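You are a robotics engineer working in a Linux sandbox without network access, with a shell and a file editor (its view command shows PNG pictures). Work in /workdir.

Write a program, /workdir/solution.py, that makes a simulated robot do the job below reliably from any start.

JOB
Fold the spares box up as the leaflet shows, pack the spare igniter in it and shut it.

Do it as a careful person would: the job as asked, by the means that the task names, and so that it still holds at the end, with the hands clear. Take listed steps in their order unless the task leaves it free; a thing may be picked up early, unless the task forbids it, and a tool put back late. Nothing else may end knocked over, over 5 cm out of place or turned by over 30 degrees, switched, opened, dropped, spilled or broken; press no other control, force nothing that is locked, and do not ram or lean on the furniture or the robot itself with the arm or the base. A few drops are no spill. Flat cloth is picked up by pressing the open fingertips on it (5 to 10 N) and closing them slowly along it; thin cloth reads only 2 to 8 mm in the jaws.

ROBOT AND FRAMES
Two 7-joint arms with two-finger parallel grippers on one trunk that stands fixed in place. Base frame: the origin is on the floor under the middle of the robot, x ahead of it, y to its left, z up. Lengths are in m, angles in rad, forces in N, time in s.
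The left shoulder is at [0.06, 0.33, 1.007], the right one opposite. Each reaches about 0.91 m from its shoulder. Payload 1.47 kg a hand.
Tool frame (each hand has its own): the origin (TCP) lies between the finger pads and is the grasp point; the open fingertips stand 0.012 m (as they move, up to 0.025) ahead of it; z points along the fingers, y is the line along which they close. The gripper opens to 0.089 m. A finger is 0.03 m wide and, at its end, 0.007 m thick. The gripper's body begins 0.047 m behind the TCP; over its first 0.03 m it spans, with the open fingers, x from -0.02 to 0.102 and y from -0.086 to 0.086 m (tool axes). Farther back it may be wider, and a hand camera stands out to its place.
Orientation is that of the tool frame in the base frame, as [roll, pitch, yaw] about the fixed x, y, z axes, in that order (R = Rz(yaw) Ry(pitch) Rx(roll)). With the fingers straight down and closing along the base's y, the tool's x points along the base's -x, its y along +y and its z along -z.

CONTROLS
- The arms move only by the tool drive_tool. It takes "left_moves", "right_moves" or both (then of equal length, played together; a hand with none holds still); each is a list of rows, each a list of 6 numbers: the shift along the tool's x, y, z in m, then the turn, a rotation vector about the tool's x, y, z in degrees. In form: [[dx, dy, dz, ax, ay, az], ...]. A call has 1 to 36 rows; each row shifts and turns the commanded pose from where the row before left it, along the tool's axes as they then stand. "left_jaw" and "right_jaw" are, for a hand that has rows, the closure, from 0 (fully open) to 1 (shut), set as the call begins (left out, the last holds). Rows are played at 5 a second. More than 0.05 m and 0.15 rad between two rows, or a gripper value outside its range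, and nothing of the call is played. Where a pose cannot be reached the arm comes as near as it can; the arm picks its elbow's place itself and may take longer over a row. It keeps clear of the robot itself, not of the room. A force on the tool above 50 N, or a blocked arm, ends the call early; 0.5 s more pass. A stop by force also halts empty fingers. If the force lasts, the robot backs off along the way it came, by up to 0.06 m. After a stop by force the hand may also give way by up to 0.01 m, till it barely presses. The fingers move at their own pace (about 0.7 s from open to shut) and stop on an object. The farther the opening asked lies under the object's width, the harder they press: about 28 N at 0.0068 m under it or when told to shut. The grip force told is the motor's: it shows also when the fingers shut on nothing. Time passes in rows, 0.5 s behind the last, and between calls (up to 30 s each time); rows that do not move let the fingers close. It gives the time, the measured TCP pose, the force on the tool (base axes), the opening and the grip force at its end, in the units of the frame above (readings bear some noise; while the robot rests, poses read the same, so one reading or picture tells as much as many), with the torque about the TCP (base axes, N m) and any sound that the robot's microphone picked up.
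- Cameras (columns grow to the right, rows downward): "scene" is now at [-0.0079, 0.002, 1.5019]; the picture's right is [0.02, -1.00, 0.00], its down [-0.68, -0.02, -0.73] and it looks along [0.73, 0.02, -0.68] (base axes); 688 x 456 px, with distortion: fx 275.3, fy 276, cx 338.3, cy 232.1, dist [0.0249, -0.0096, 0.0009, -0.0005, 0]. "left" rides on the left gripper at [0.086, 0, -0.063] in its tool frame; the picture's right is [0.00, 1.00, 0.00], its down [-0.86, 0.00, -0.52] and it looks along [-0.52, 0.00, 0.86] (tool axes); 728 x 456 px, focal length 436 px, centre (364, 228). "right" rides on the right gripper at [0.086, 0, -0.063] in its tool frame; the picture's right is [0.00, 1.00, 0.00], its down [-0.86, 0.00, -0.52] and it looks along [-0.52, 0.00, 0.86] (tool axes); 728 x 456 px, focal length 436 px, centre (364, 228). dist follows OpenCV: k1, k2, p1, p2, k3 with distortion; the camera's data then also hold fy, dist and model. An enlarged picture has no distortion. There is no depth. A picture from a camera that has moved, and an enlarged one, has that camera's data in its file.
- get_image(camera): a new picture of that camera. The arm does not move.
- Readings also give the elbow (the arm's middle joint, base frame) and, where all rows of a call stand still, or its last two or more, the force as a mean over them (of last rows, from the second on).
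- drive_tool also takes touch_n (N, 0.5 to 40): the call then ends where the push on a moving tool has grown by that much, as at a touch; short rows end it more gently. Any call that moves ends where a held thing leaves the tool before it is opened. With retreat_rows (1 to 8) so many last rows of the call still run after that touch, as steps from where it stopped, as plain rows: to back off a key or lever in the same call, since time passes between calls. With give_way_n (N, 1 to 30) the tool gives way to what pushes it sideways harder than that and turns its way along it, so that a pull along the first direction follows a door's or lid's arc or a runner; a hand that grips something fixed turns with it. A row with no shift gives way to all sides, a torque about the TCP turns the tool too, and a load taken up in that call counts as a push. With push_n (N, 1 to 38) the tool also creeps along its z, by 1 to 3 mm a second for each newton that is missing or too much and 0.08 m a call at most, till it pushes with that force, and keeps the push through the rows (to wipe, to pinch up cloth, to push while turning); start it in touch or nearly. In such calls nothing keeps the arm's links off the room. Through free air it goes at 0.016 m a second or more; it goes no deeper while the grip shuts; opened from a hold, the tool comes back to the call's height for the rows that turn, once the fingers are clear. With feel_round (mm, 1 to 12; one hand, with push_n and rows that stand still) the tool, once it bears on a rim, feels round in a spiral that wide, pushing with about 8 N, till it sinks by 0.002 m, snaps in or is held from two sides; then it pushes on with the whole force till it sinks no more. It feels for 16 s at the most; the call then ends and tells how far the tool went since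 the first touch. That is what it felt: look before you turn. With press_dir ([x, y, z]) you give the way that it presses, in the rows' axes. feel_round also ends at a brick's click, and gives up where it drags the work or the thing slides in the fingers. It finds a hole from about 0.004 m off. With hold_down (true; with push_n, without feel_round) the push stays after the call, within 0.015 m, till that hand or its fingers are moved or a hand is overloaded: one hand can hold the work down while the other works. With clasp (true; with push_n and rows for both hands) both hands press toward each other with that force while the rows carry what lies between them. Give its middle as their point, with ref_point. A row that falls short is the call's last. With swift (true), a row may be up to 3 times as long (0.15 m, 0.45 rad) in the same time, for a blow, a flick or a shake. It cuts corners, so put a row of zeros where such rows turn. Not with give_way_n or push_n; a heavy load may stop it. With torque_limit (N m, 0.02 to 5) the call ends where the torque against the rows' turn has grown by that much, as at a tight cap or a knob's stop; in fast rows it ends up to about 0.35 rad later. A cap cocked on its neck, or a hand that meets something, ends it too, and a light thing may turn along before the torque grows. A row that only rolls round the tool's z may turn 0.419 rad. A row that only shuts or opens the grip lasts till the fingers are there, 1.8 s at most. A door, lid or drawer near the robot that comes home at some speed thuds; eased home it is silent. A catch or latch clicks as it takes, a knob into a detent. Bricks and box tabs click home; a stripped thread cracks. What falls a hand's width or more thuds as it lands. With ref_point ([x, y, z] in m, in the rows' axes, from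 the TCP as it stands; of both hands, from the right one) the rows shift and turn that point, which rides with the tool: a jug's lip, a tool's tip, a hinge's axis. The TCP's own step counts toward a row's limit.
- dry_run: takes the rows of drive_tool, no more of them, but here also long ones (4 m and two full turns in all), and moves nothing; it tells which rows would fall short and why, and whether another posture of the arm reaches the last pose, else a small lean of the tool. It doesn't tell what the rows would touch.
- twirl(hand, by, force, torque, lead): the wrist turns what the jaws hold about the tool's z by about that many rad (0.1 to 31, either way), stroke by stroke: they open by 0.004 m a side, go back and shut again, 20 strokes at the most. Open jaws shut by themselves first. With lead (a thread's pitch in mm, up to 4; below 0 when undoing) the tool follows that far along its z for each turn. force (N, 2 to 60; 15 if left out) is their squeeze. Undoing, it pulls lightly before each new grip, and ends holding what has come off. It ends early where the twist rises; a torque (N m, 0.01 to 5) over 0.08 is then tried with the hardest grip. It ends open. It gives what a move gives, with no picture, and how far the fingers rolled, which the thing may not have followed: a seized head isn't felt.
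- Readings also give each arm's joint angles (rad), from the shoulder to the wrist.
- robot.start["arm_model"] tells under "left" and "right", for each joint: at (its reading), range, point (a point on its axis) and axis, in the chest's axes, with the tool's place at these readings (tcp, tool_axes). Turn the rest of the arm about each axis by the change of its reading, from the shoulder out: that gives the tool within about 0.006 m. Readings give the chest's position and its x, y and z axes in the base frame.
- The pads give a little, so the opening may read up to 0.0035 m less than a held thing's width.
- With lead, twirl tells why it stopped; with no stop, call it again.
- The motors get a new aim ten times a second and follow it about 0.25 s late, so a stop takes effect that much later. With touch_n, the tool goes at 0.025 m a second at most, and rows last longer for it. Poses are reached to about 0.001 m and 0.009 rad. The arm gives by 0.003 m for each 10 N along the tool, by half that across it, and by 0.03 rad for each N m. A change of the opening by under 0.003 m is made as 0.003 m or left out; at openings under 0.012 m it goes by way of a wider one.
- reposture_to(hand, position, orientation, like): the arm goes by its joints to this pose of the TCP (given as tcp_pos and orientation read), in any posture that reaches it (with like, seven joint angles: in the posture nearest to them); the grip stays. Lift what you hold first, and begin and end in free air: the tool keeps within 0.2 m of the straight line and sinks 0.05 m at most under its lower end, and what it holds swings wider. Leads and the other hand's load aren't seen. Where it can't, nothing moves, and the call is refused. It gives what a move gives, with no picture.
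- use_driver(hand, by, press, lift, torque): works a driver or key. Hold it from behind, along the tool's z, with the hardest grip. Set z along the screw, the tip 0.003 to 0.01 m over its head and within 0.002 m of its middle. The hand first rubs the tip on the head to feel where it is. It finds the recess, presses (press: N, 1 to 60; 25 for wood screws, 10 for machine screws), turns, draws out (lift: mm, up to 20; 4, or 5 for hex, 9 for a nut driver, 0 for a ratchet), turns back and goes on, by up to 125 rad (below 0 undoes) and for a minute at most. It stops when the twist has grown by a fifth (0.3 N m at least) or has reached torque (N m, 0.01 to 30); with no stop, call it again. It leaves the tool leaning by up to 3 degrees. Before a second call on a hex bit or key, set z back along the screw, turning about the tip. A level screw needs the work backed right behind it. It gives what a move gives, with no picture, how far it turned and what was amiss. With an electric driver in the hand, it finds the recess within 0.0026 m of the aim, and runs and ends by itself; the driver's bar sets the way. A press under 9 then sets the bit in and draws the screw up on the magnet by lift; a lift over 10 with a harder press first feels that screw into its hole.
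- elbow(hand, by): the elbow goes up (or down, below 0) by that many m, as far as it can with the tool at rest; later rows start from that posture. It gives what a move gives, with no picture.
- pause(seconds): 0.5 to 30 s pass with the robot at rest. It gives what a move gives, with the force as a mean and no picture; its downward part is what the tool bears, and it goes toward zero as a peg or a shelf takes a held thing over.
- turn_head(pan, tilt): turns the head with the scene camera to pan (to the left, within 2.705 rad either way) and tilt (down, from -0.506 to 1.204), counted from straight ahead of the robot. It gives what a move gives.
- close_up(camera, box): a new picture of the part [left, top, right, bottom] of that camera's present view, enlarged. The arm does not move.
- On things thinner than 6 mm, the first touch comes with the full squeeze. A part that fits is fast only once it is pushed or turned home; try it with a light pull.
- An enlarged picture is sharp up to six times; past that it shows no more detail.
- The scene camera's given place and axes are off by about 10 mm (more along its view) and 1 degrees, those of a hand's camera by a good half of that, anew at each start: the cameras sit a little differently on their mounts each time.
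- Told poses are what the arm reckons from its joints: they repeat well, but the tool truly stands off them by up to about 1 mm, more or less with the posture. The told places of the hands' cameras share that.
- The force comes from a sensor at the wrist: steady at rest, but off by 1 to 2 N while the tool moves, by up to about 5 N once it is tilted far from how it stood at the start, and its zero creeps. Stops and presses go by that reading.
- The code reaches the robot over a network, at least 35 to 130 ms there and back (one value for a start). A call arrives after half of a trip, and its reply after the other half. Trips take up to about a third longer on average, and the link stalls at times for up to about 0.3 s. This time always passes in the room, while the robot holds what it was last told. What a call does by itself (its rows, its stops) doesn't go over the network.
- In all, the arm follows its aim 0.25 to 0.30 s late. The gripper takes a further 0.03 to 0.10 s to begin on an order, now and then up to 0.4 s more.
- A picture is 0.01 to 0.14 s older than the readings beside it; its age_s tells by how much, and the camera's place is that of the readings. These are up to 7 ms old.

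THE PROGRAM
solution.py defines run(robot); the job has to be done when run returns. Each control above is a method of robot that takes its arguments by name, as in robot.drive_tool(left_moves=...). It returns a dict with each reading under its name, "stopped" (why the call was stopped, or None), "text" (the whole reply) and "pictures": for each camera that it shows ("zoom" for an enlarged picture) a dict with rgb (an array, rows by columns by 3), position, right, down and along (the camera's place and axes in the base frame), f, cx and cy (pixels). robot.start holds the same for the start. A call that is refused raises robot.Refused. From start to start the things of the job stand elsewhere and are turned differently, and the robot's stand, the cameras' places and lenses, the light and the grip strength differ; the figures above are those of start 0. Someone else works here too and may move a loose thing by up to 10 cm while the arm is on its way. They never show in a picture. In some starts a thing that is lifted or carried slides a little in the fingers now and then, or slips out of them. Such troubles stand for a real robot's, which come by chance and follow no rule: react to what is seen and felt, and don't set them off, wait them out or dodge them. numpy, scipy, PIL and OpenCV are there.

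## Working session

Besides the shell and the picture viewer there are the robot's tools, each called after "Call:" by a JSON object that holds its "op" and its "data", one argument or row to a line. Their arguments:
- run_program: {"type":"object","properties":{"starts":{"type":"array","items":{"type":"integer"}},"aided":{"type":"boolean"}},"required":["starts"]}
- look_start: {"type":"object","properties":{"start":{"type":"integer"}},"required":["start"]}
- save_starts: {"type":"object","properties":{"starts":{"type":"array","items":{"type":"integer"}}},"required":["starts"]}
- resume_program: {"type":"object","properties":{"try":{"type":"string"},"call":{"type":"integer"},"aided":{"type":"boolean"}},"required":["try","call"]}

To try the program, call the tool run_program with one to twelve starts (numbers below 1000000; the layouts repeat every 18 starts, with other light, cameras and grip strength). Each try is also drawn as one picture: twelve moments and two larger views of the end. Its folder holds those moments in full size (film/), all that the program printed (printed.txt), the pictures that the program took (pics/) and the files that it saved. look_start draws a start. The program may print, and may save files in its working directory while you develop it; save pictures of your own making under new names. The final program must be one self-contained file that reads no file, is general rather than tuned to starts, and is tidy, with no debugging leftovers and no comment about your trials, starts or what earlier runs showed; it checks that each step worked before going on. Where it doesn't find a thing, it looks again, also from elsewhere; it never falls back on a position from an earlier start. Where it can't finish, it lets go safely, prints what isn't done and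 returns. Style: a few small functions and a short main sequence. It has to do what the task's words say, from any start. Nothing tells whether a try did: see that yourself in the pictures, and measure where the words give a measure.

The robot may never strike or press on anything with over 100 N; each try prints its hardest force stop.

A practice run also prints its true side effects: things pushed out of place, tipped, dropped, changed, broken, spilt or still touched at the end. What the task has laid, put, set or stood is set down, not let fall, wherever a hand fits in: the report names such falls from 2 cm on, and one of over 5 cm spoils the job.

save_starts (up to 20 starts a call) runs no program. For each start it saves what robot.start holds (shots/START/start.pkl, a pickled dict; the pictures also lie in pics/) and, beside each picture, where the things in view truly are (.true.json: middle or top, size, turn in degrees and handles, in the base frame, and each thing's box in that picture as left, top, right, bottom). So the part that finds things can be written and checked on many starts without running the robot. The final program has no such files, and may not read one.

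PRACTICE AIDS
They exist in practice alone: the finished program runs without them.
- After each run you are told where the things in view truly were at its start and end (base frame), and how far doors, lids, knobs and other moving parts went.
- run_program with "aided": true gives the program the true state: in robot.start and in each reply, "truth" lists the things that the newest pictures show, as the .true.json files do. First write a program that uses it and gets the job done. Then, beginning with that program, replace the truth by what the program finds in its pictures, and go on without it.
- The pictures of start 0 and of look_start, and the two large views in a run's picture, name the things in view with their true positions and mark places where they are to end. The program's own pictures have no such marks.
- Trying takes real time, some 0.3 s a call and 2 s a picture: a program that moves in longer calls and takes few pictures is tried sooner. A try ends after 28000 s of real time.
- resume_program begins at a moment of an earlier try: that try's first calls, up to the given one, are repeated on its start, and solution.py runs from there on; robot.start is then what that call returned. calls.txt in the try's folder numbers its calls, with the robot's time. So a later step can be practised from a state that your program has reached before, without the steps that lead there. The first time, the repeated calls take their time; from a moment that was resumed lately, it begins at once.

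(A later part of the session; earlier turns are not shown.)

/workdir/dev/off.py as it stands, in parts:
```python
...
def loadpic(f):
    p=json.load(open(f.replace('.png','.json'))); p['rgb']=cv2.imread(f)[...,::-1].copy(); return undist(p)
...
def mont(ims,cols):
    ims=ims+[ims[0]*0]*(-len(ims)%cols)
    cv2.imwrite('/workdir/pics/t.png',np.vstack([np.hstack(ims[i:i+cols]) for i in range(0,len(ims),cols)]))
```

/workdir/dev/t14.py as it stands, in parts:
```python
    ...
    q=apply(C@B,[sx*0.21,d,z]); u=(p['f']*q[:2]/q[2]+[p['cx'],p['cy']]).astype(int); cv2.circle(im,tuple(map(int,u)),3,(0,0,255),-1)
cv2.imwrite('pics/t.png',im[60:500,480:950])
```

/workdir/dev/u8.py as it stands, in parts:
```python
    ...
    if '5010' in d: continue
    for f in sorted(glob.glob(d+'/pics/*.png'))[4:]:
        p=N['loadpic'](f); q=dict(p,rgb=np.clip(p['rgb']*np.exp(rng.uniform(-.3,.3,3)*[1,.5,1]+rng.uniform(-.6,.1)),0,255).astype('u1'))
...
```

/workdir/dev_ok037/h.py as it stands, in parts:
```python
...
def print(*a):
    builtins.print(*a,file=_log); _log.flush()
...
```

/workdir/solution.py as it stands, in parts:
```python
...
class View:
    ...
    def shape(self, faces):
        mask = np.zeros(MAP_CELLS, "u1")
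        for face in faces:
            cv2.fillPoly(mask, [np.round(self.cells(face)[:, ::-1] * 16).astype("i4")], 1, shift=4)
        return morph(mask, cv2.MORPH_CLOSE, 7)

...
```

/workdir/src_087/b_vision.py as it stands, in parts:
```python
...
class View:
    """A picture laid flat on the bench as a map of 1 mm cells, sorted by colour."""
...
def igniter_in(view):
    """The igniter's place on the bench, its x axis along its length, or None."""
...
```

Call:
{"op": "run_program", "data": {
  "starts": [7009,7010,7011,7012,7013,7014,7015,7016,7017]
}}

```text
start 7009: the program ran to its end; ended at 855 s after 391 calls; force stops 0; side effects: none; picture: runs/089_start7009/film.png
truly, at the start (base frame, m): spares box middle [0.625, 0.215, 0.741], turned -1.0 degrees; spare igniter middle [0.646, -0.096, 0.756], turned -153.0 degrees; spares box inside top [0.625, 0.217, 0.743], turned -1.0 degrees; spares box left back ear middle [0.516, 0.307, 0.741], turned to 0.0 degrees (shut 90.0, open 0.0); spares box left lid wing middle [0.529, 0.396, 0.741], turned to 0.0 degrees (shut 90.0, open 0.0); spares box left side middle [0.515, 0.217, 0.741], turned to 0.0 degrees (shut 90.0, open 0.0); spares box inner wall middle [0.623, 0.07, 0.741], turned to 0.0 degrees (shut 90.0, open 0.0); spares box left front ear middle [0.513, 0.124, 0.741], turned to -0.0 degrees (shut 90.0, open 0.0); spares box wall top middle [0.623, 0.097, 0.741], turned to -0.0 degrees (shut 90.0, open 0.0); spares box back wall middle [0.627, 0.306, 0.741], turned to -0.0 degrees (shut 90.0, open 0.0); spares box lid middle [0.628, 0.391, 0.741], turned to -0.0 degrees (shut 90.0, open 0.0); spares box front wall middle [0.624, 0.124, 0.741], turned to -0.0 degrees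 (shut 90.0, open 0.0); spares box lid flap middle [0.63, 0.472, 0.741], turned to 0.0 degrees (shut 90.0, open 0.0); spares box right front ear middle [0.734, 0.121, 0.741], turned to -0.0 degrees (shut 90.0, open 0.0)
truly, at the end (base frame, m): spares box middle [0.48, 0.032, 0.741], turned -1.0 degrees
truly, parts that move: spares box left back ear turns from 90 (shut) to 0 (open) degrees: 0 at the start, -24.7 to 144.2 on the way, 89.4 at the end; spares box left lid wing turns from 90 (shut) to 0 (open) degrees: 0 at the start, 0 to 155 on the way, 91.9 at the end; spares box left side turns from 90 (shut) to 0 (open) degrees: 0 at the start, 0 to 144.9 on the way, 89.5 at the end; spares box inner wall turns from 90 (shut) to 0 (open) degrees: 0 at the start, -1.2 to 108.9 on the way, 87.9 at the end; spares box left front ear turns from 90 (shut) to 0 (open) degrees: -0 at the start, -24.7 to 145.2 on the way, 89.6 at the end; spares box wall top turns from 90 (shut) to 0 (open) degrees: -0 at the start, -0.1 to 98.5 on the way, 91.2 at the end; spares box back wall turns from 90 (shut) to 0 (open) degrees: -0 at the start, -0.1 to 90.5 on the way, 87.4 at the end; spares box lid turns from 90 (shut) to 0 (open) degrees: -0 at the start, -0.4 to 92.6 on the way, 92.6 at the end

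start 7010: the program ran to its end; ended at 802 s after 376 calls; force stops 0; side effects: none; picture: runs/089_start7010/film.png
truly, at the start (base frame, m): spares box middle [0.561, 0.11, 0.741], turned 14.0 degrees; spare igniter middle [0.523, -0.232, 0.756], turned -156.0 degrees; spares box inside top [0.56, 0.111, 0.743], turned 14.0 degrees; spares box left lid wing middle [0.421, 0.26, 0.741], turned to 0.0 degrees (shut 90.0, open 0.0); spares box lid middle [0.519, 0.281, 0.741], turned to -0.0 degrees (shut 90.0, open 0.0); spares box left back ear middle [0.432, 0.171, 0.741], turned to 0.0 degrees (shut 90.0, open 0.0); spares box back wall middle [0.539, 0.198, 0.741], turned to -0.0 degrees (shut 90.0, open 0.0); spares box lid flap middle [0.499, 0.36, 0.741], turned to 0.0 degrees (shut 90.0, open 0.0); spares box left side middle [0.453, 0.083, 0.741], turned to 0.0 degrees (shut 90.0, open 0.0); spares box right lid wing middle [0.615, 0.308, 0.741], turned to 0.0 degrees (shut 90.0, open 0.0); spares box right back ear middle [0.646, 0.224, 0.741], turned to 0.0 degrees (shut 90.0, open 0.0); spares box right side middle [0.668, 0.136, 0.741], turned to 0.0 degrees (shut 90.0, open 0.0); spares box front wall middle [0.582, 0.022, 0.741], turned to -0.0 degrees (shut 90.0, open 0.0); spares box left front ear middle [0.475, -0.006, 0.741], turned to -0.0 degrees (shut 90.0, open 0.0); spares box wall top middle [0.589, -0.005, 0.741], turned to -0.0 degrees (shut 90.0, open 0.0); spares box right front ear middle [0.69, 0.046, 0.741], turned to -0.0 degrees (shut 90.0, open 0.0)
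truly, at the end (base frame, m): spares box middle [0.477, 0.026, 0.741], turned -2.0 degrees; spares box inside top [0.477, 0.028, 0.743], turned -2.0 degrees
truly, parts that move: spares box left lid wing turns from 90 (shut) to 0 (open) degrees: 0 at the start, 0 to 152.1 on the way, 90 at the end; spares box lid turns from 90 (shut) to 0 (open) degrees: -0 at the start, -0.2 to 92.8 on the way, 92.8 at the end; spares box left back ear turns from 90 (shut) to 0 (open) degrees: 0 at the start, -25.3 to 145.1 on the way, 89.4 at the end; spares box back wall turns from 90 (shut) to 0 (open) degrees: -0 at the start, -0.1 to 90.5 on the way, 87.4 at the end; spares box lid flap turns from 90 (shut) to 0 (open) degrees: 0 at the start, -0.5 to 105 on the way, 86.8 at the end; spares box left side turns from 90 (shut) to 0 (open) degrees: 0 at the start, 0 to 145.2 on the way, 89.2 at the end; spares box right lid wing turns from 90 (shut) to 0 (open) degrees: 0 at the start, 0 to 151.8 on the way, 89.9 at the end; spares box right back ear turns from 90 (shut) to 0 (open) degrees: 0 at the start, -27.9 to 144.1 on the way, 89.4 at the end

start 7011: the program ran to its end; ended at 801 s after 378 calls; force stops 0; side effects: none; picture: runs/089_start7011/film.png
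truly, at the start (base frame, m): spares box middle [0.553, -0.073, 0.741], turned 172.0 degrees; spare igniter middle [0.783, -0.293, 0.756], turned -72.0 degrees; spares box inside top [0.553, -0.075, 0.743], turned 172.0 degrees; spares box right front ear middle [0.455, 0.033, 0.741], turned to -0.0 degrees (shut 90.0, open 0.0); spares box right side middle [0.443, -0.059, 0.741], turned to -0.0 degrees (shut 90.0, open 0.0); spares box front wall middle [0.565, 0.017, 0.741], turned to -0.0 degrees (shut 90.0, open 0.0); spares box wall top middle [0.568, 0.044, 0.741], turned to -0.0 degrees (shut 90.0, open 0.0); spares box inner wall middle [0.572, 0.07, 0.741], turned to 0.0 degrees (shut 90.0, open 0.0); spares box lid flap middle [0.519, -0.328, 0.741], turned to 0.0 degrees (shut 90.0, open 0.0); spares box right back ear middle [0.432, -0.148, 0.741], turned to 0.0 degrees (shut 90.0, open 0.0); spares box right lid wing middle [0.43, -0.238, 0.741], turned to 0.0 degrees (shut 90.0, open 0.0); spares box lid middle [0.53, -0.248, 0.741], turned to -0.0 degrees (shut 90.0, open 0.0); spares box left front ear middle [0.675, 0.004, 0.741], turned to -0.0 degrees (shut 90.0, open 0.0); spares box back wall middle [0.541, -0.163, 0.741], turned to -0.0 degrees (shut 90.0, open 0.0); spares box left side middle [0.663, -0.088, 0.741], turned to -0.0 degrees (shut 90.0, open 0.0); spares box left lid wing middle [0.628, -0.264, 0.741], turned to 0.0 degrees (shut 90.0, open 0.0)
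truly, at the end (base frame, m): spares box middle [0.526, 0.043, 0.741], turned -175.0 degrees; spare igniter middle [0.532, 0.046, 0.759], turned 5.0 degrees
truly, parts that move: spares box right front ear turns from 90 (shut) to 0 (open) degrees: -0 at the start, -22 to 142.4 on the way, 89.6 at the end; spares box right side turns from 90 (shut) to 0 (open) degrees: -0 at the start, -0 to 144 on the way, 89.2 at the end; spares box front wall turns from 90 (shut) to 0 (open) degrees: -0 at the start, -0 to 90.8 on the way, 89.4 at the end; spares box wall top turns from 90 (shut) to 0 (open) degrees: -0 at the start, -0.1 to 98.4 on the way, 87.8 at the end; spares box inner wall turns from 90 (shut) to 0 (open) degrees: 0 at the start, -0.8 to 109.2 on the way, 91.3 at the end; spares box lid flap turns from 90 (shut) to 0 (open) degrees: 0 at the start, -1.5 to 101.9 on the way, 87.1 at the end; spares box right back ear turns from 90 (shut) to 0 (open) degrees: 0 at the start, -22 to 146.8 on the way, 89.4 at the end; spares box right lid wing turns from 90 (shut) to 0 (open) degrees: 0 at the start, 0 to 154.1 on the way, 91.1 at the end

start 7012: the program ran to its end; ended at 843 s after 402 calls; force stops 0; side effects: none; picture: runs/089_start7012/film.png
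truly, at the start (base frame, m): spares box middle [0.597, 0.236, 0.741], turned -177.0 degrees; spare igniter middle [0.487, -0.064, 0.756], turned 72.0 degrees; spares box inside top [0.597, 0.234, 0.743], turned -177.0 degrees; spares box right front ear middle [0.482, 0.323, 0.741], turned to -0.0 degrees (shut 90.0, open 0.0); spares box right side middle [0.486, 0.23, 0.741], turned to 0.0 degrees (shut 90.0, open 0.0); spares box wall top middle [0.591, 0.354, 0.741], turned to -0.0 degrees (shut 90.0, open 0.0); spares box inner wall middle [0.59, 0.381, 0.741], turned to 0.0 degrees (shut 90.0, open 0.0); spares box front wall middle [0.593, 0.326, 0.741], turned to -0.0 degrees (shut 90.0, open 0.0); spares box right lid wing middle [0.505, 0.052, 0.741], turned to 0.0 degrees (shut 90.0, open 0.0); spares box right back ear middle [0.491, 0.14, 0.741], turned to 0.0 degrees (shut 90.0, open 0.0); spares box left front ear middle [0.703, 0.333, 0.741], turned to -0.0 degrees (shut 90.0, open 0.0); spares box lid flap middle [0.609, -0.021, 0.741], turned to 0.0 degrees (shut 90.0, open 0.0); spares box back wall middle [0.601, 0.145, 0.741], turned to -0.0 degrees (shut 90.0, open 0.0); spares box lid middle [0.605, 0.059, 0.741], turned to -0.0 degrees (shut 90.0, open 0.0); spares box left side middle [0.707, 0.241, 0.741], turned to 0.0 degrees (shut 90.0, open 0.0); leaflet middle [0.832, 0.249, 0.873], turned -92.0 degrees
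truly, at the end (base frame, m): spares box middle [0.422, -0.013, 0.741], turned -179.0 degrees; spare igniter middle [0.428, -0.012, 0.759], turned -179.0 degrees; scrap tray middle [0.62, -0.7, 0.757], turned -90.0 degrees
truly, parts that move: spares box right front ear turns from 90 (shut) to 0 (open) degrees: -0 at the start, -27.8 to 143.4 on the way, 89.6 at the end; spares box right side turns from 90 (shut) to 0 (open) degrees: 0 at the start, 0 to 146.1 on the way, 89.5 at the end; spares box wall top turns from 90 (shut) to 0 (open) degrees: -0 at the start, -0.1 to 98.3 on the way, 88.7 at the end; spares box inner wall turns from 90 (shut) to 0 (open) degrees: 0 at the start, -1.5 to 108.7 on the way, 90.4 at the end; spares box front wall turns from 90 (shut) to 0 (open) degrees: -0 at the start, -0 to 90.5 on the way, 89.4 at the end; spares box right lid wing turns from 90 (shut) to 0 (open) degrees: 0 at the start, 0 to 155.6 on the way, 92.1 at the end; spares box right back ear turns from 90 (shut) to 0 (open) degrees: 0 at the start, -27.8 to 147.7 on the way, 89.4 at the end; spares box left front ear turns from 90 (shut) to 0 (open) degrees: -0 at the start, -27.4 to 145.6 on the way, 89.6 at the end

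start 7013: the program ran to its end; ended at 850 s after 396 calls; force stops 0; side effects: none; picture: runs/089_start7013/film.png
truly, at the start (base frame, m): spares box middle [0.449, 0.187, 0.741], turned 171.0 degrees; spare igniter middle [0.648, -0.221, 0.756], turned -129.0 degrees; spares box inside top [0.449, 0.185, 0.743], turned 171.0 degrees; spares box lid flap middle [0.408, -0.067, 0.741], turned to 0.0 degrees (shut 90.0, open 0.0); spares box left lid wing middle [0.519, -0.006, 0.741], turned to 0.0 degrees (shut 90.0, open 0.0); spares box lid middle [0.421, 0.013, 0.741], turned to -0.0 degrees (shut 90.0, open 0.0); spares box right lid wing middle [0.322, 0.026, 0.741], turned to 0.0 degrees (shut 90.0, open 0.0); spares box back wall middle [0.434, 0.097, 0.741], turned to -0.0 degrees (shut 90.0, open 0.0); spares box left back ear middle [0.544, 0.08, 0.741], turned to 0.0 degrees (shut 90.0, open 0.0); spares box right side middle [0.34, 0.205, 0.741], turned to -0.0 degrees (shut 90.0, open 0.0); spares box right back ear middle [0.326, 0.116, 0.741], turned to 0.0 degrees (shut 90.0, open 0.0); spares box front wall middle [0.464, 0.277, 0.741], turned to -0.0 degrees (shut 90.0, open 0.0); spares box right front ear middle [0.355, 0.296, 0.741], turned to -0.0 degrees (shut 90.0, open 0.0); spares box wall top middle [0.468, 0.304, 0.741], turned to -0.0 degrees (shut 90.0, open 0.0); spares box inner wall middle [0.473, 0.33, 0.741], turned to -0.0 degrees (shut 90.0, open 0.0); spares box left side middle [0.558, 0.169, 0.741], turned to -0.0 degrees (shut 90.0, open 0.0)
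truly, at the end (base frame, m): spares box middle [0.436, -0.095, 0.741], turned 178.0 degrees; spare igniter middle [0.435, -0.095, 0.759], turned 177.0 degrees; spares box back wall middle [0.433, -0.163, 0.766], turned to 87.4 degrees (shut 90.0, open 0.0); spares box lid middle [0.435, -0.103, 0.79], turned to 92.5 degrees (shut 90.0, open 0.0); spares box right lid wing middle [0.354, -0.097, 0.772], turned to 92.4 degrees (shut 90.0, open 0.0); spares box right side middle [0.349, -0.092, 0.766], turned to 89.2 degrees (shut 90.0, open 0.0)
truly, parts that move: spares box lid flap turns from 90 (shut) to 0 (open) degrees: 0 at the start, -0.2 to 102.7 on the way, 87.1 at the end; spares box left lid wing turns from 90 (shut) to 0 (open) degrees: 0 at the start, 0 to 155 on the way, 92 at the end; spares box lid turns from 90 (shut) to 0 (open) degrees: -0 at the start, -0.2 to 92.5 on the way, 92.5 at the end; spares box right lid wing turns from 90 (shut) to 0 (open) degrees: 0 at the start, 0 to 155.9 on the way, 92.4 at the end; spares box back wall turns from 90 (shut) to 0 (open) degrees: -0 at the start, -0.1 to 90.5 on the way, 87.4 at the end; spares box left back ear turns from 90 (shut) to 0 (open) degrees: 0 at the start, -27.9 to 144.3 on the way, 89.4 at the end; spares box right side turns from 90 (shut) to 0 (open) degrees: -0 at the start, -0 to 144.6 on the way, 89.2 at the end; spares box right back ear turns from 90 (shut) to 0 (open) degrees: 0 at the start, -23.8 to 144.5 on the way, 89.4 at the end

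start 7014: the program ran to its end; ended at 854 s after 408 calls; force stops 0; side effects: none; picture: runs/089_start7014/film.png
truly, at the start (base frame, m): spares box middle [0.568, 0.255, 0.741], turned -15.0 degrees; spare igniter middle [0.706, -0.016, 0.756], turned -33.0 degrees; spares box inside top [0.568, 0.256, 0.743], turned -15.0 degrees; spares box inner wall middle [0.531, 0.114, 0.741], turned to 0.0 degrees (shut 90.0, open 0.0); spares box left side middle [0.461, 0.283, 0.741], turned to 0.0 degrees (shut 90.0, open 0.0); spares box left front ear middle [0.437, 0.193, 0.741], turned to -0.0 degrees (shut 90.0, open 0.0); spares box wall top middle [0.537, 0.14, 0.741], turned to -0.0 degrees (shut 90.0, open 0.0); spares box left back ear middle [0.484, 0.37, 0.741], turned to 0.0 degrees (shut 90.0, open 0.0); spares box front wall middle [0.544, 0.167, 0.741], turned to -0.0 degrees (shut 90.0, open 0.0); spares box right front ear middle [0.651, 0.137, 0.741], turned to -0.0 degrees (shut 90.0, open 0.0); spares box left lid wing middle [0.517, 0.453, 0.741], turned to 0.0 degrees (shut 90.0, open 0.0); spares box back wall middle [0.591, 0.342, 0.741], turned to -0.0 degrees (shut 90.0, open 0.0); spares box lid middle [0.613, 0.425, 0.741], turned to -0.0 degrees (shut 90.0, open 0.0)
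truly, at the end (base frame, m): spares box middle [0.417, 0.032, 0.741], turned -1.0 degrees; spares box left back ear middle [0.358, 0.096, 0.766], turned to 89.4 degrees (shut 90.0, open 0.0); spares box back wall middle [0.418, 0.099, 0.766], turned to 87.4 degrees (shut 90.0, open 0.0); scrap tray middle [0.62, -0.7, 0.757], turned -90.0 degrees
truly, parts that move: spares box inner wall turns from 90 (shut) to 0 (open) degrees: 0 at the start, -1.1 to 109.7 on the way, 91 at the end; spares box left side turns from 90 (shut) to 0 (open) degrees: 0 at the start, 0 to 146.5 on the way, 89.3 at the end; spares box left front ear turns from 90 (shut) to 0 (open) degrees: -0 at the start, -27.9 to 141.9 on the way, 89.6 at the end; spares box wall top turns from 90 (shut) to 0 (open) degrees: -0 at the start, -0.1 to 98.4 on the way, 88.2 at the end; spares box left back ear turns from 90 (shut) to 0 (open) degrees: 0 at the start, -27.9 to 146.6 on the way, 89.4 at the end; spares box front wall turns from 90 (shut) to 0 (open) degrees: -0 at the start, -0 to 90.6 on the way, 89.4 at the end; spares box right front ear turns from 90 (shut) to 0 (open) degrees: -0 at the start, -40.1 to 145.3 on the way, 89.6 at the end; spares box left lid wing turns from 90 (shut) to 0 (open) degrees: 0 at the start, 0 to 151.5 on the way, 89.6 at the end

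start 7015: the program ran to its end; ended at 828 s after 392 calls; force stops 0; side effects: none; picture: runs/089_start7015/film.png
truly, at the start (base frame, m): spares box middle [0.587, 0.013, 0.741], turned 34.0 degrees; spare igniter middle [0.67, -0.255, 0.756], turned 36.0 degrees; spares box inside top [0.586, 0.014, 0.743], turned 34.0 degrees; spares box lid flap middle [0.443, 0.226, 0.741], turned to 0.0 degrees (shut 90.0, open 0.0); spares box lid middle [0.488, 0.159, 0.741], turned to -0.0 degrees (shut 90.0, open 0.0); spares box right lid wing middle [0.57, 0.217, 0.741], turned to 0.0 degrees (shut 90.0, open 0.0); spares box back wall middle [0.536, 0.088, 0.741], turned to -0.0 degrees (shut 90.0, open 0.0); spares box left lid wing middle [0.404, 0.106, 0.741], turned to 0.0 degrees (shut 90.0, open 0.0); spares box right back ear middle [0.628, 0.149, 0.741], turned to 0.0 degrees (shut 90.0, open 0.0); spares box left back ear middle [0.445, 0.026, 0.741], turned to 0.0 degrees (shut 90.0, open 0.0); spares box left front ear middle [0.546, -0.126, 0.741], turned to -0.0 degrees (shut 90.0, open 0.0); spares box inner wall middle [0.667, -0.108, 0.741], turned to -0.0 degrees (shut 90.0, open 0.0); spares box right side middle [0.678, 0.074, 0.741], turned to -0.0 degrees (shut 90.0, open 0.0); spares box wall top middle [0.652, -0.086, 0.741], turned to -0.0 degrees (shut 90.0, open 0.0); spares box left side middle [0.495, -0.049, 0.741], turned to 0.0 degrees (shut 90.0, open 0.0); spares box front wall middle [0.637, -0.063, 0.741], turned to -0.0 degrees (shut 90.0, open 0.0)
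truly, at the end (base frame, m): spares box middle [0.53, -0.043, 0.741], turned 1.0 degrees; spares box inside top [0.53, -0.042, 0.743], turned 1.0 degrees
truly, parts that move: spares box lid flap turns from 90 (shut) to 0 (open) degrees: 0 at the start, 0 to 105 on the way, 87.2 at the end; spares box lid turns from 90 (shut) to 0 (open) degrees: -0 at the start, -0.2 to 92.3 on the way, 92.3 at the end; spares box right lid wing turns from 90 (shut) to 0 (open) degrees: 0 at the start, 0 to 156.5 on the way, 92.9 at the end; spares box back wall turns from 90 (shut) to 0 (open) degrees: -0 at the start, -0.1 to 90.5 on the way, 87.3 at the end; spares box left lid wing turns from 90 (shut) to 0 (open) degrees: 0 at the start, 0 to 155.1 on the way, 92.1 at the end; spares box right back ear turns from 90 (shut) to 0 (open) degrees: 0 at the start, -27.5 to 145.7 on the way, 89.4 at the end; spares box left back ear turns from 90 (shut) to 0 (open) degrees: 0 at the start, -25.8 to 144.2 on the way, 89.4 at the end; spares box left front ear turns from 90 (shut) to 0 (open) degrees: -0 at the start, -25.9 to 147.7 on the way, 89.6 at the end

start 7016: the program ran to its end; ended at 818 s after 390 calls; force stops 0; side effects: none; picture: runs/089_start7016/film.png
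truly, at the start (base frame, m): spares box middle [0.648, 0.087, 0.741], turned -12.0 degrees; spare igniter middle [0.554, -0.134, 0.756], turned 6.0 degrees; spares box inside top [0.649, 0.088, 0.743], turned -12.0 degrees; spares box left back ear middle [0.559, 0.198, 0.741], turned to 0.0 degrees (shut 90.0, open 0.0); spares box left side middle [0.54, 0.11, 0.741], turned to 0.0 degrees (shut 90.0, open 0.0); spares box left lid wing middle [0.588, 0.283, 0.741], turned to 0.0 degrees (shut 90.0, open 0.0); spares box left front ear middle [0.521, 0.019, 0.741], turned to -0.0 degrees (shut 90.0, open 0.0); spares box inner wall middle [0.618, -0.055, 0.741], turned to 0.0 degrees (shut 90.0, open 0.0); spares box wall top middle [0.624, -0.029, 0.741], turned to -0.0 degrees (shut 90.0, open 0.0); spares box back wall middle [0.667, 0.175, 0.741], turned to -0.0 degrees (shut 90.0, open 0.0); spares box front wall middle [0.629, -0.002, 0.741], turned to -0.0 degrees (shut 90.0, open 0.0); spares box lid middle [0.685, 0.259, 0.741], turned to -0.0 degrees (shut 90.0, open 0.0); spares box lid flap middle [0.702, 0.338, 0.741], turned to 0.0 degrees (shut 90.0, open 0.0); spares box right front ear middle [0.737, -0.027, 0.741], turned to -0.0 degrees (shut 90.0, open 0.0); spares box right back ear middle [0.775, 0.152, 0.741], turned to 0.0 degrees (shut 90.0, open 0.0)
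truly, at the end (base frame, m): spares box middle [0.48, 0.027, 0.741], turned -2.0 degrees; spares box inside top [0.48, 0.029, 0.743], turned -2.0 degrees
truly, parts that move: spares box left back ear turns from 90 (shut) to 0 (open) degrees: 0 at the start, -25.9 to 145.8 on the way, 89.4 at the end; spares box left side turns from 90 (shut) to 0 (open) degrees: 0 at the start, 0 to 145.4 on the way, 89.2 at the end; spares box left lid wing turns from 90 (shut) to 0 (open) degrees: 0 at the start, 0 to 153.9 on the way, 91.1 at the end; spares box left front ear turns from 90 (shut) to 0 (open) degrees: -0 at the start, -25.9 to 143.8 on the way, 89.6 at the end; spares box inner wall turns from 90 (shut) to 0 (open) degrees: 0 at the start, -0.7 to 109.8 on the way, 91.2 at the end; spares box wall top turns from 90 (shut) to 0 (open) degrees: -0 at the start, -0.1 to 98.4 on the way, 88 at the end; spares box back wall turns from 90 (shut) to 0 (open) degrees: -0 at the start, -0.1 to 90.5 on the way, 87.4 at the end; spares box front wall turns from 90 (shut) to 0 (open) degrees: -0 at the start, -0 to 90.6 on the way, 89.4 at the end

start 7017: the program ran to its end; ended at 835 s after 374 calls; force stops 0; side effects: none; picture: runs/089_start7017/film.png
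truly, at the start (base frame, m): spares box middle [0.394, 0.003, 0.741], turned -40.0 degrees; spare igniter middle [0.506, -0.19, 0.756], turned -64.0 degrees; spares box inside top [0.395, 0.004, 0.743], turned -40.0 degrees; spares box back wall middle [0.453, 0.072, 0.741], turned to -0.0 degrees (shut 90.0, open 0.0); spares box lid middle [0.509, 0.137, 0.741], turned to -0.0 degrees (shut 90.0, open 0.0); spares box left lid wing middle [0.435, 0.204, 0.741], turned to 0.0 degrees (shut 90.0, open 0.0); spares box left back ear middle [0.369, 0.143, 0.741], turned to 0.0 degrees (shut 90.0, open 0.0); spares box lid flap middle [0.561, 0.198, 0.741], turned to 0.0 degrees (shut 90.0, open 0.0); spares box left side middle [0.31, 0.074, 0.741], turned to -0.0 degrees (shut 90.0, open 0.0); spares box right lid wing middle [0.587, 0.074, 0.741], turned to 0.0 degrees (shut 90.0, open 0.0); spares box right back ear middle [0.537, -0.001, 0.741], turned to 0.0 degrees (shut 90.0, open 0.0); spares box right front ear middle [0.418, -0.14, 0.741], turned to -0.0 degrees (shut 90.0, open 0.0); spares box right side middle [0.478, -0.069, 0.741], turned to -0.0 degrees (shut 90.0, open 0.0); spares box front wall middle [0.335, -0.067, 0.741], turned to -0.0 degrees (shut 90.0, open 0.0); spares box left front ear middle [0.25, 0.004, 0.741], turned to -0.0 degrees (shut 90.0, open 0.0); spares box wall top middle [0.318, -0.087, 0.741], turned to -0.0 degrees (shut 90.0, open 0.0)
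truly, at the end (base frame, m): spares box middle [0.38, 0.024, 0.741], turned 1.0 degrees; spare igniter middle [0.38, 0.025, 0.759], turned 1.0 degrees; spares box inside top [0.38, 0.026, 0.743], turned 1.0 degrees
truly, parts that move: spares box back wall turns from 90 (shut) to 0 (open) degrees: -0 at the start, -0.1 to 90.5 on the way, 87.4 at the end; spares box lid turns from 90 (shut) to 0 (open) degrees: -0 at the start, -0.3 to 92.5 on the way, 92.5 at the end; spares box left lid wing turns from 90 (shut) to 0 (open) degrees: 0 at the start, 0 to 157.3 on the way, 93.2 at the end; spares box left back ear turns from 90 (shut) to 0 (open) degrees: 0 at the start, -25.1 to 146.8 on the way, 89.4 at the end; spares box lid flap turns from 90 (shut) to 0 (open) degrees: 0 at the start, -1.1 to 106.4 on the way, 87 at the end; spares box left side turns from 90 (shut) to 0 (open) degrees: -0 at the start, -0 to 145.1 on the way, 89.2 at the end; spares box right lid wing turns from 90 (shut) to 0 (open) degrees: 0 at the start, 0 to 155.5 on the way, 92.1 at the end; spares box right back ear turns from 90 (shut) to 0 (open) degrees: 0 at the start, -24.1 to 144.3 on the way, 89.4 at the end
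```

```bash
cd /workdir && cat runs/08[89]_*/printed.txt | grep -c . ; ls runs/089_start7017; cat > dev/u10.py <<'E'
import glob,cv2,numpy as np,os
rows=[]
for d in sorted(glob.glob('runs/08[89]_*')):
    fs=sorted(glob.glob(d+'/pics/*.png'))[3:]
    n=lambda f:int(os.path.basename(f)[:3])
    z=[f for f in fs if 'zoom' in f]; h=[f for f in fs if 'left' in f or 'right' in f]
    print(d[-4:],'hand pics',[os.path.basename(f)[:5] for f in h[3:]],'zooms',len(z))
    def crop(f):
        im=cv2.imread(f); H,W=im.shape[:2]; im=cv2.resize(im[int(.12*H):int(.82*H),int(.18*W):int(.82*W)],(220,160)); return im
    t=np.hstack([crop(z[-4]),crop(z[-1])]); cv2.putText(t,d[-4:],(3,16),0,.55,(0,255,255),2); rows.append(t)
cv2.imwrite('pics/t.png',np.vstack([np.hstack(rows[i:i+3]) for i in range(0,18,3)]))
E
python3 dev/u10.py; cat src/[a-g]_*.py | cmp - solution.py && echo same; grep -n -i -E "open\(|truth|aided|debug|start [0-9]" solution.py | head
```

```text
0
calls.txt
film
film.png
pics
printed.txt
solution.py
7000 hand pics ['036_r', '054_l', '396_l'] zooms 43
7001 hand pics ['037_r', '378_r'] zooms 42
7002 hand pics ['036_r', '400_r'] zooms 44
7003 hand pics ['037_r', '416_r'] zooms 46
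7004 hand pics ['036_r', '427_r'] zooms 48
7005 hand pics ['037_r', '055_l', '437_l'] zooms 47
7006 hand pics ['036_r', '406_r'] zooms 44
7007 hand pics ['037_r', '409_r', '413_r'] zooms 44
7008 hand pics ['037_r', '389_r'] zooms 42
7009 hand pics ['036_r', '399_r'] zooms 44
7010 hand pics ['036_r', '386_r'] zooms 42
7011 hand pics ['036_r', '054_l', '386_l'] zooms 41
7012 hand pics ['036_l', '411_l'] zooms 46
7013 hand pics ['036_r', '054_l', '406_l'] zooms 45
7014 hand pics ['036_r', '418_r'] zooms 46
7015 hand pics ['036_r', '400_r'] zooms 44
7016 hand pics ['037_r', '397_r'] zooms 44
7017 hand pics ['037_r', '382_r'] zooms 44
same
```

View /workdir/pics/t.png

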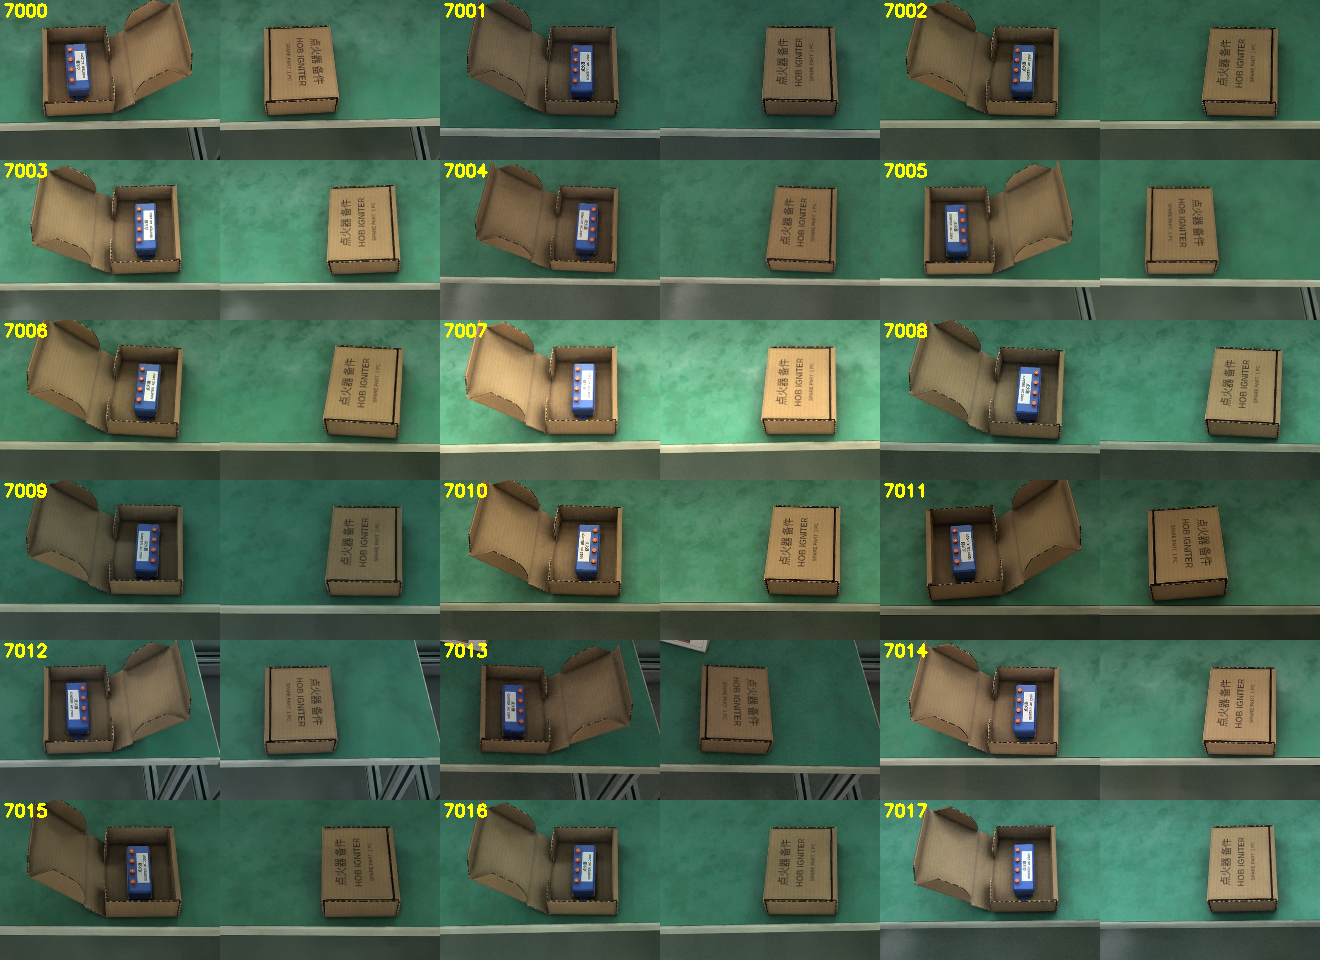

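```bash
cd /workdir && ls runs/088_start7007/pics | grep png | tail -12 | tr '\n' ' '; sed -n 352,378p runs/088_start7007/calls.txt | tr '\n' ';'; python3 - <<'E'
exec(open('/workdir/dev/off.py').read())
d='/workdir/runs/088_start7007/pics/'
fs=sorted(glob.glob(d+'*.png')); k=[i for i,f in enumerate(fs) if '409_' in f][0]; ims=[]
for f in fs[k-1:k+2]:
    p=loadpic(f); g=igniter_in(View(p,.74)); print('\n',f[-13:],None if g is None else ((g[:2,3]*1000).round(),round(np.degrees(np.arctan2(g[1,0],g[0,0]))%180)),end='')
    ims.append(cv2.resize(p['rgb'][...,::-1],(400,260)))
mont(ims,3)
E
```

```text
375_zoom.png 403_zoom.png 406_zoom.png 409_right.png 413_right.png 418_zoom.png 426_zoom.png 427_zoom.png 429_zoom.png 431_zoom.png 450_zoom.png 452_zoom.png 352 749.8 s drive_tool;353 751.0 s drive_tool;354 751.1 s close_up;355 752.8 s drive_tool;356 755.2 s drive_tool;357 755.2 s close_up;358 759.8 s drive_tool;359 761.2 s drive_tool;360 761.2 s get_image;361 762.6 s drive_tool;362 763.8 s drive_tool;363 765.0 s drive_tool;364 765.0 s get_image;365 767.6 s drive_tool;366 769.4 s drive_tool;367 770.2 s drive_tool;368 770.2 s close_up;369 771.8 s drive_tool;370 776.7 s drive_tool;371 784.1 s drive_tool;372 785.1 s drive_tool;373 786.7 s drive_tool;374 788.7 s drive_tool;375 792.4 s drive_tool;376 792.4 s close_up;377 792.9 s close_up;378 794.0 s drive_tool;
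 /406_zoom.png (array([ 668., -265.]), 1)
 409_right.png (array([ 663., -219.]), 179)
 413_right.png (array([ 662., -221.]), 179)
```

View /workdir/pics/t.png

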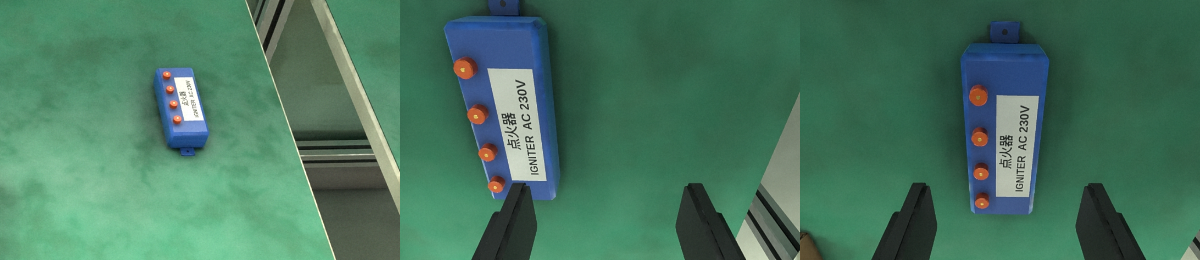

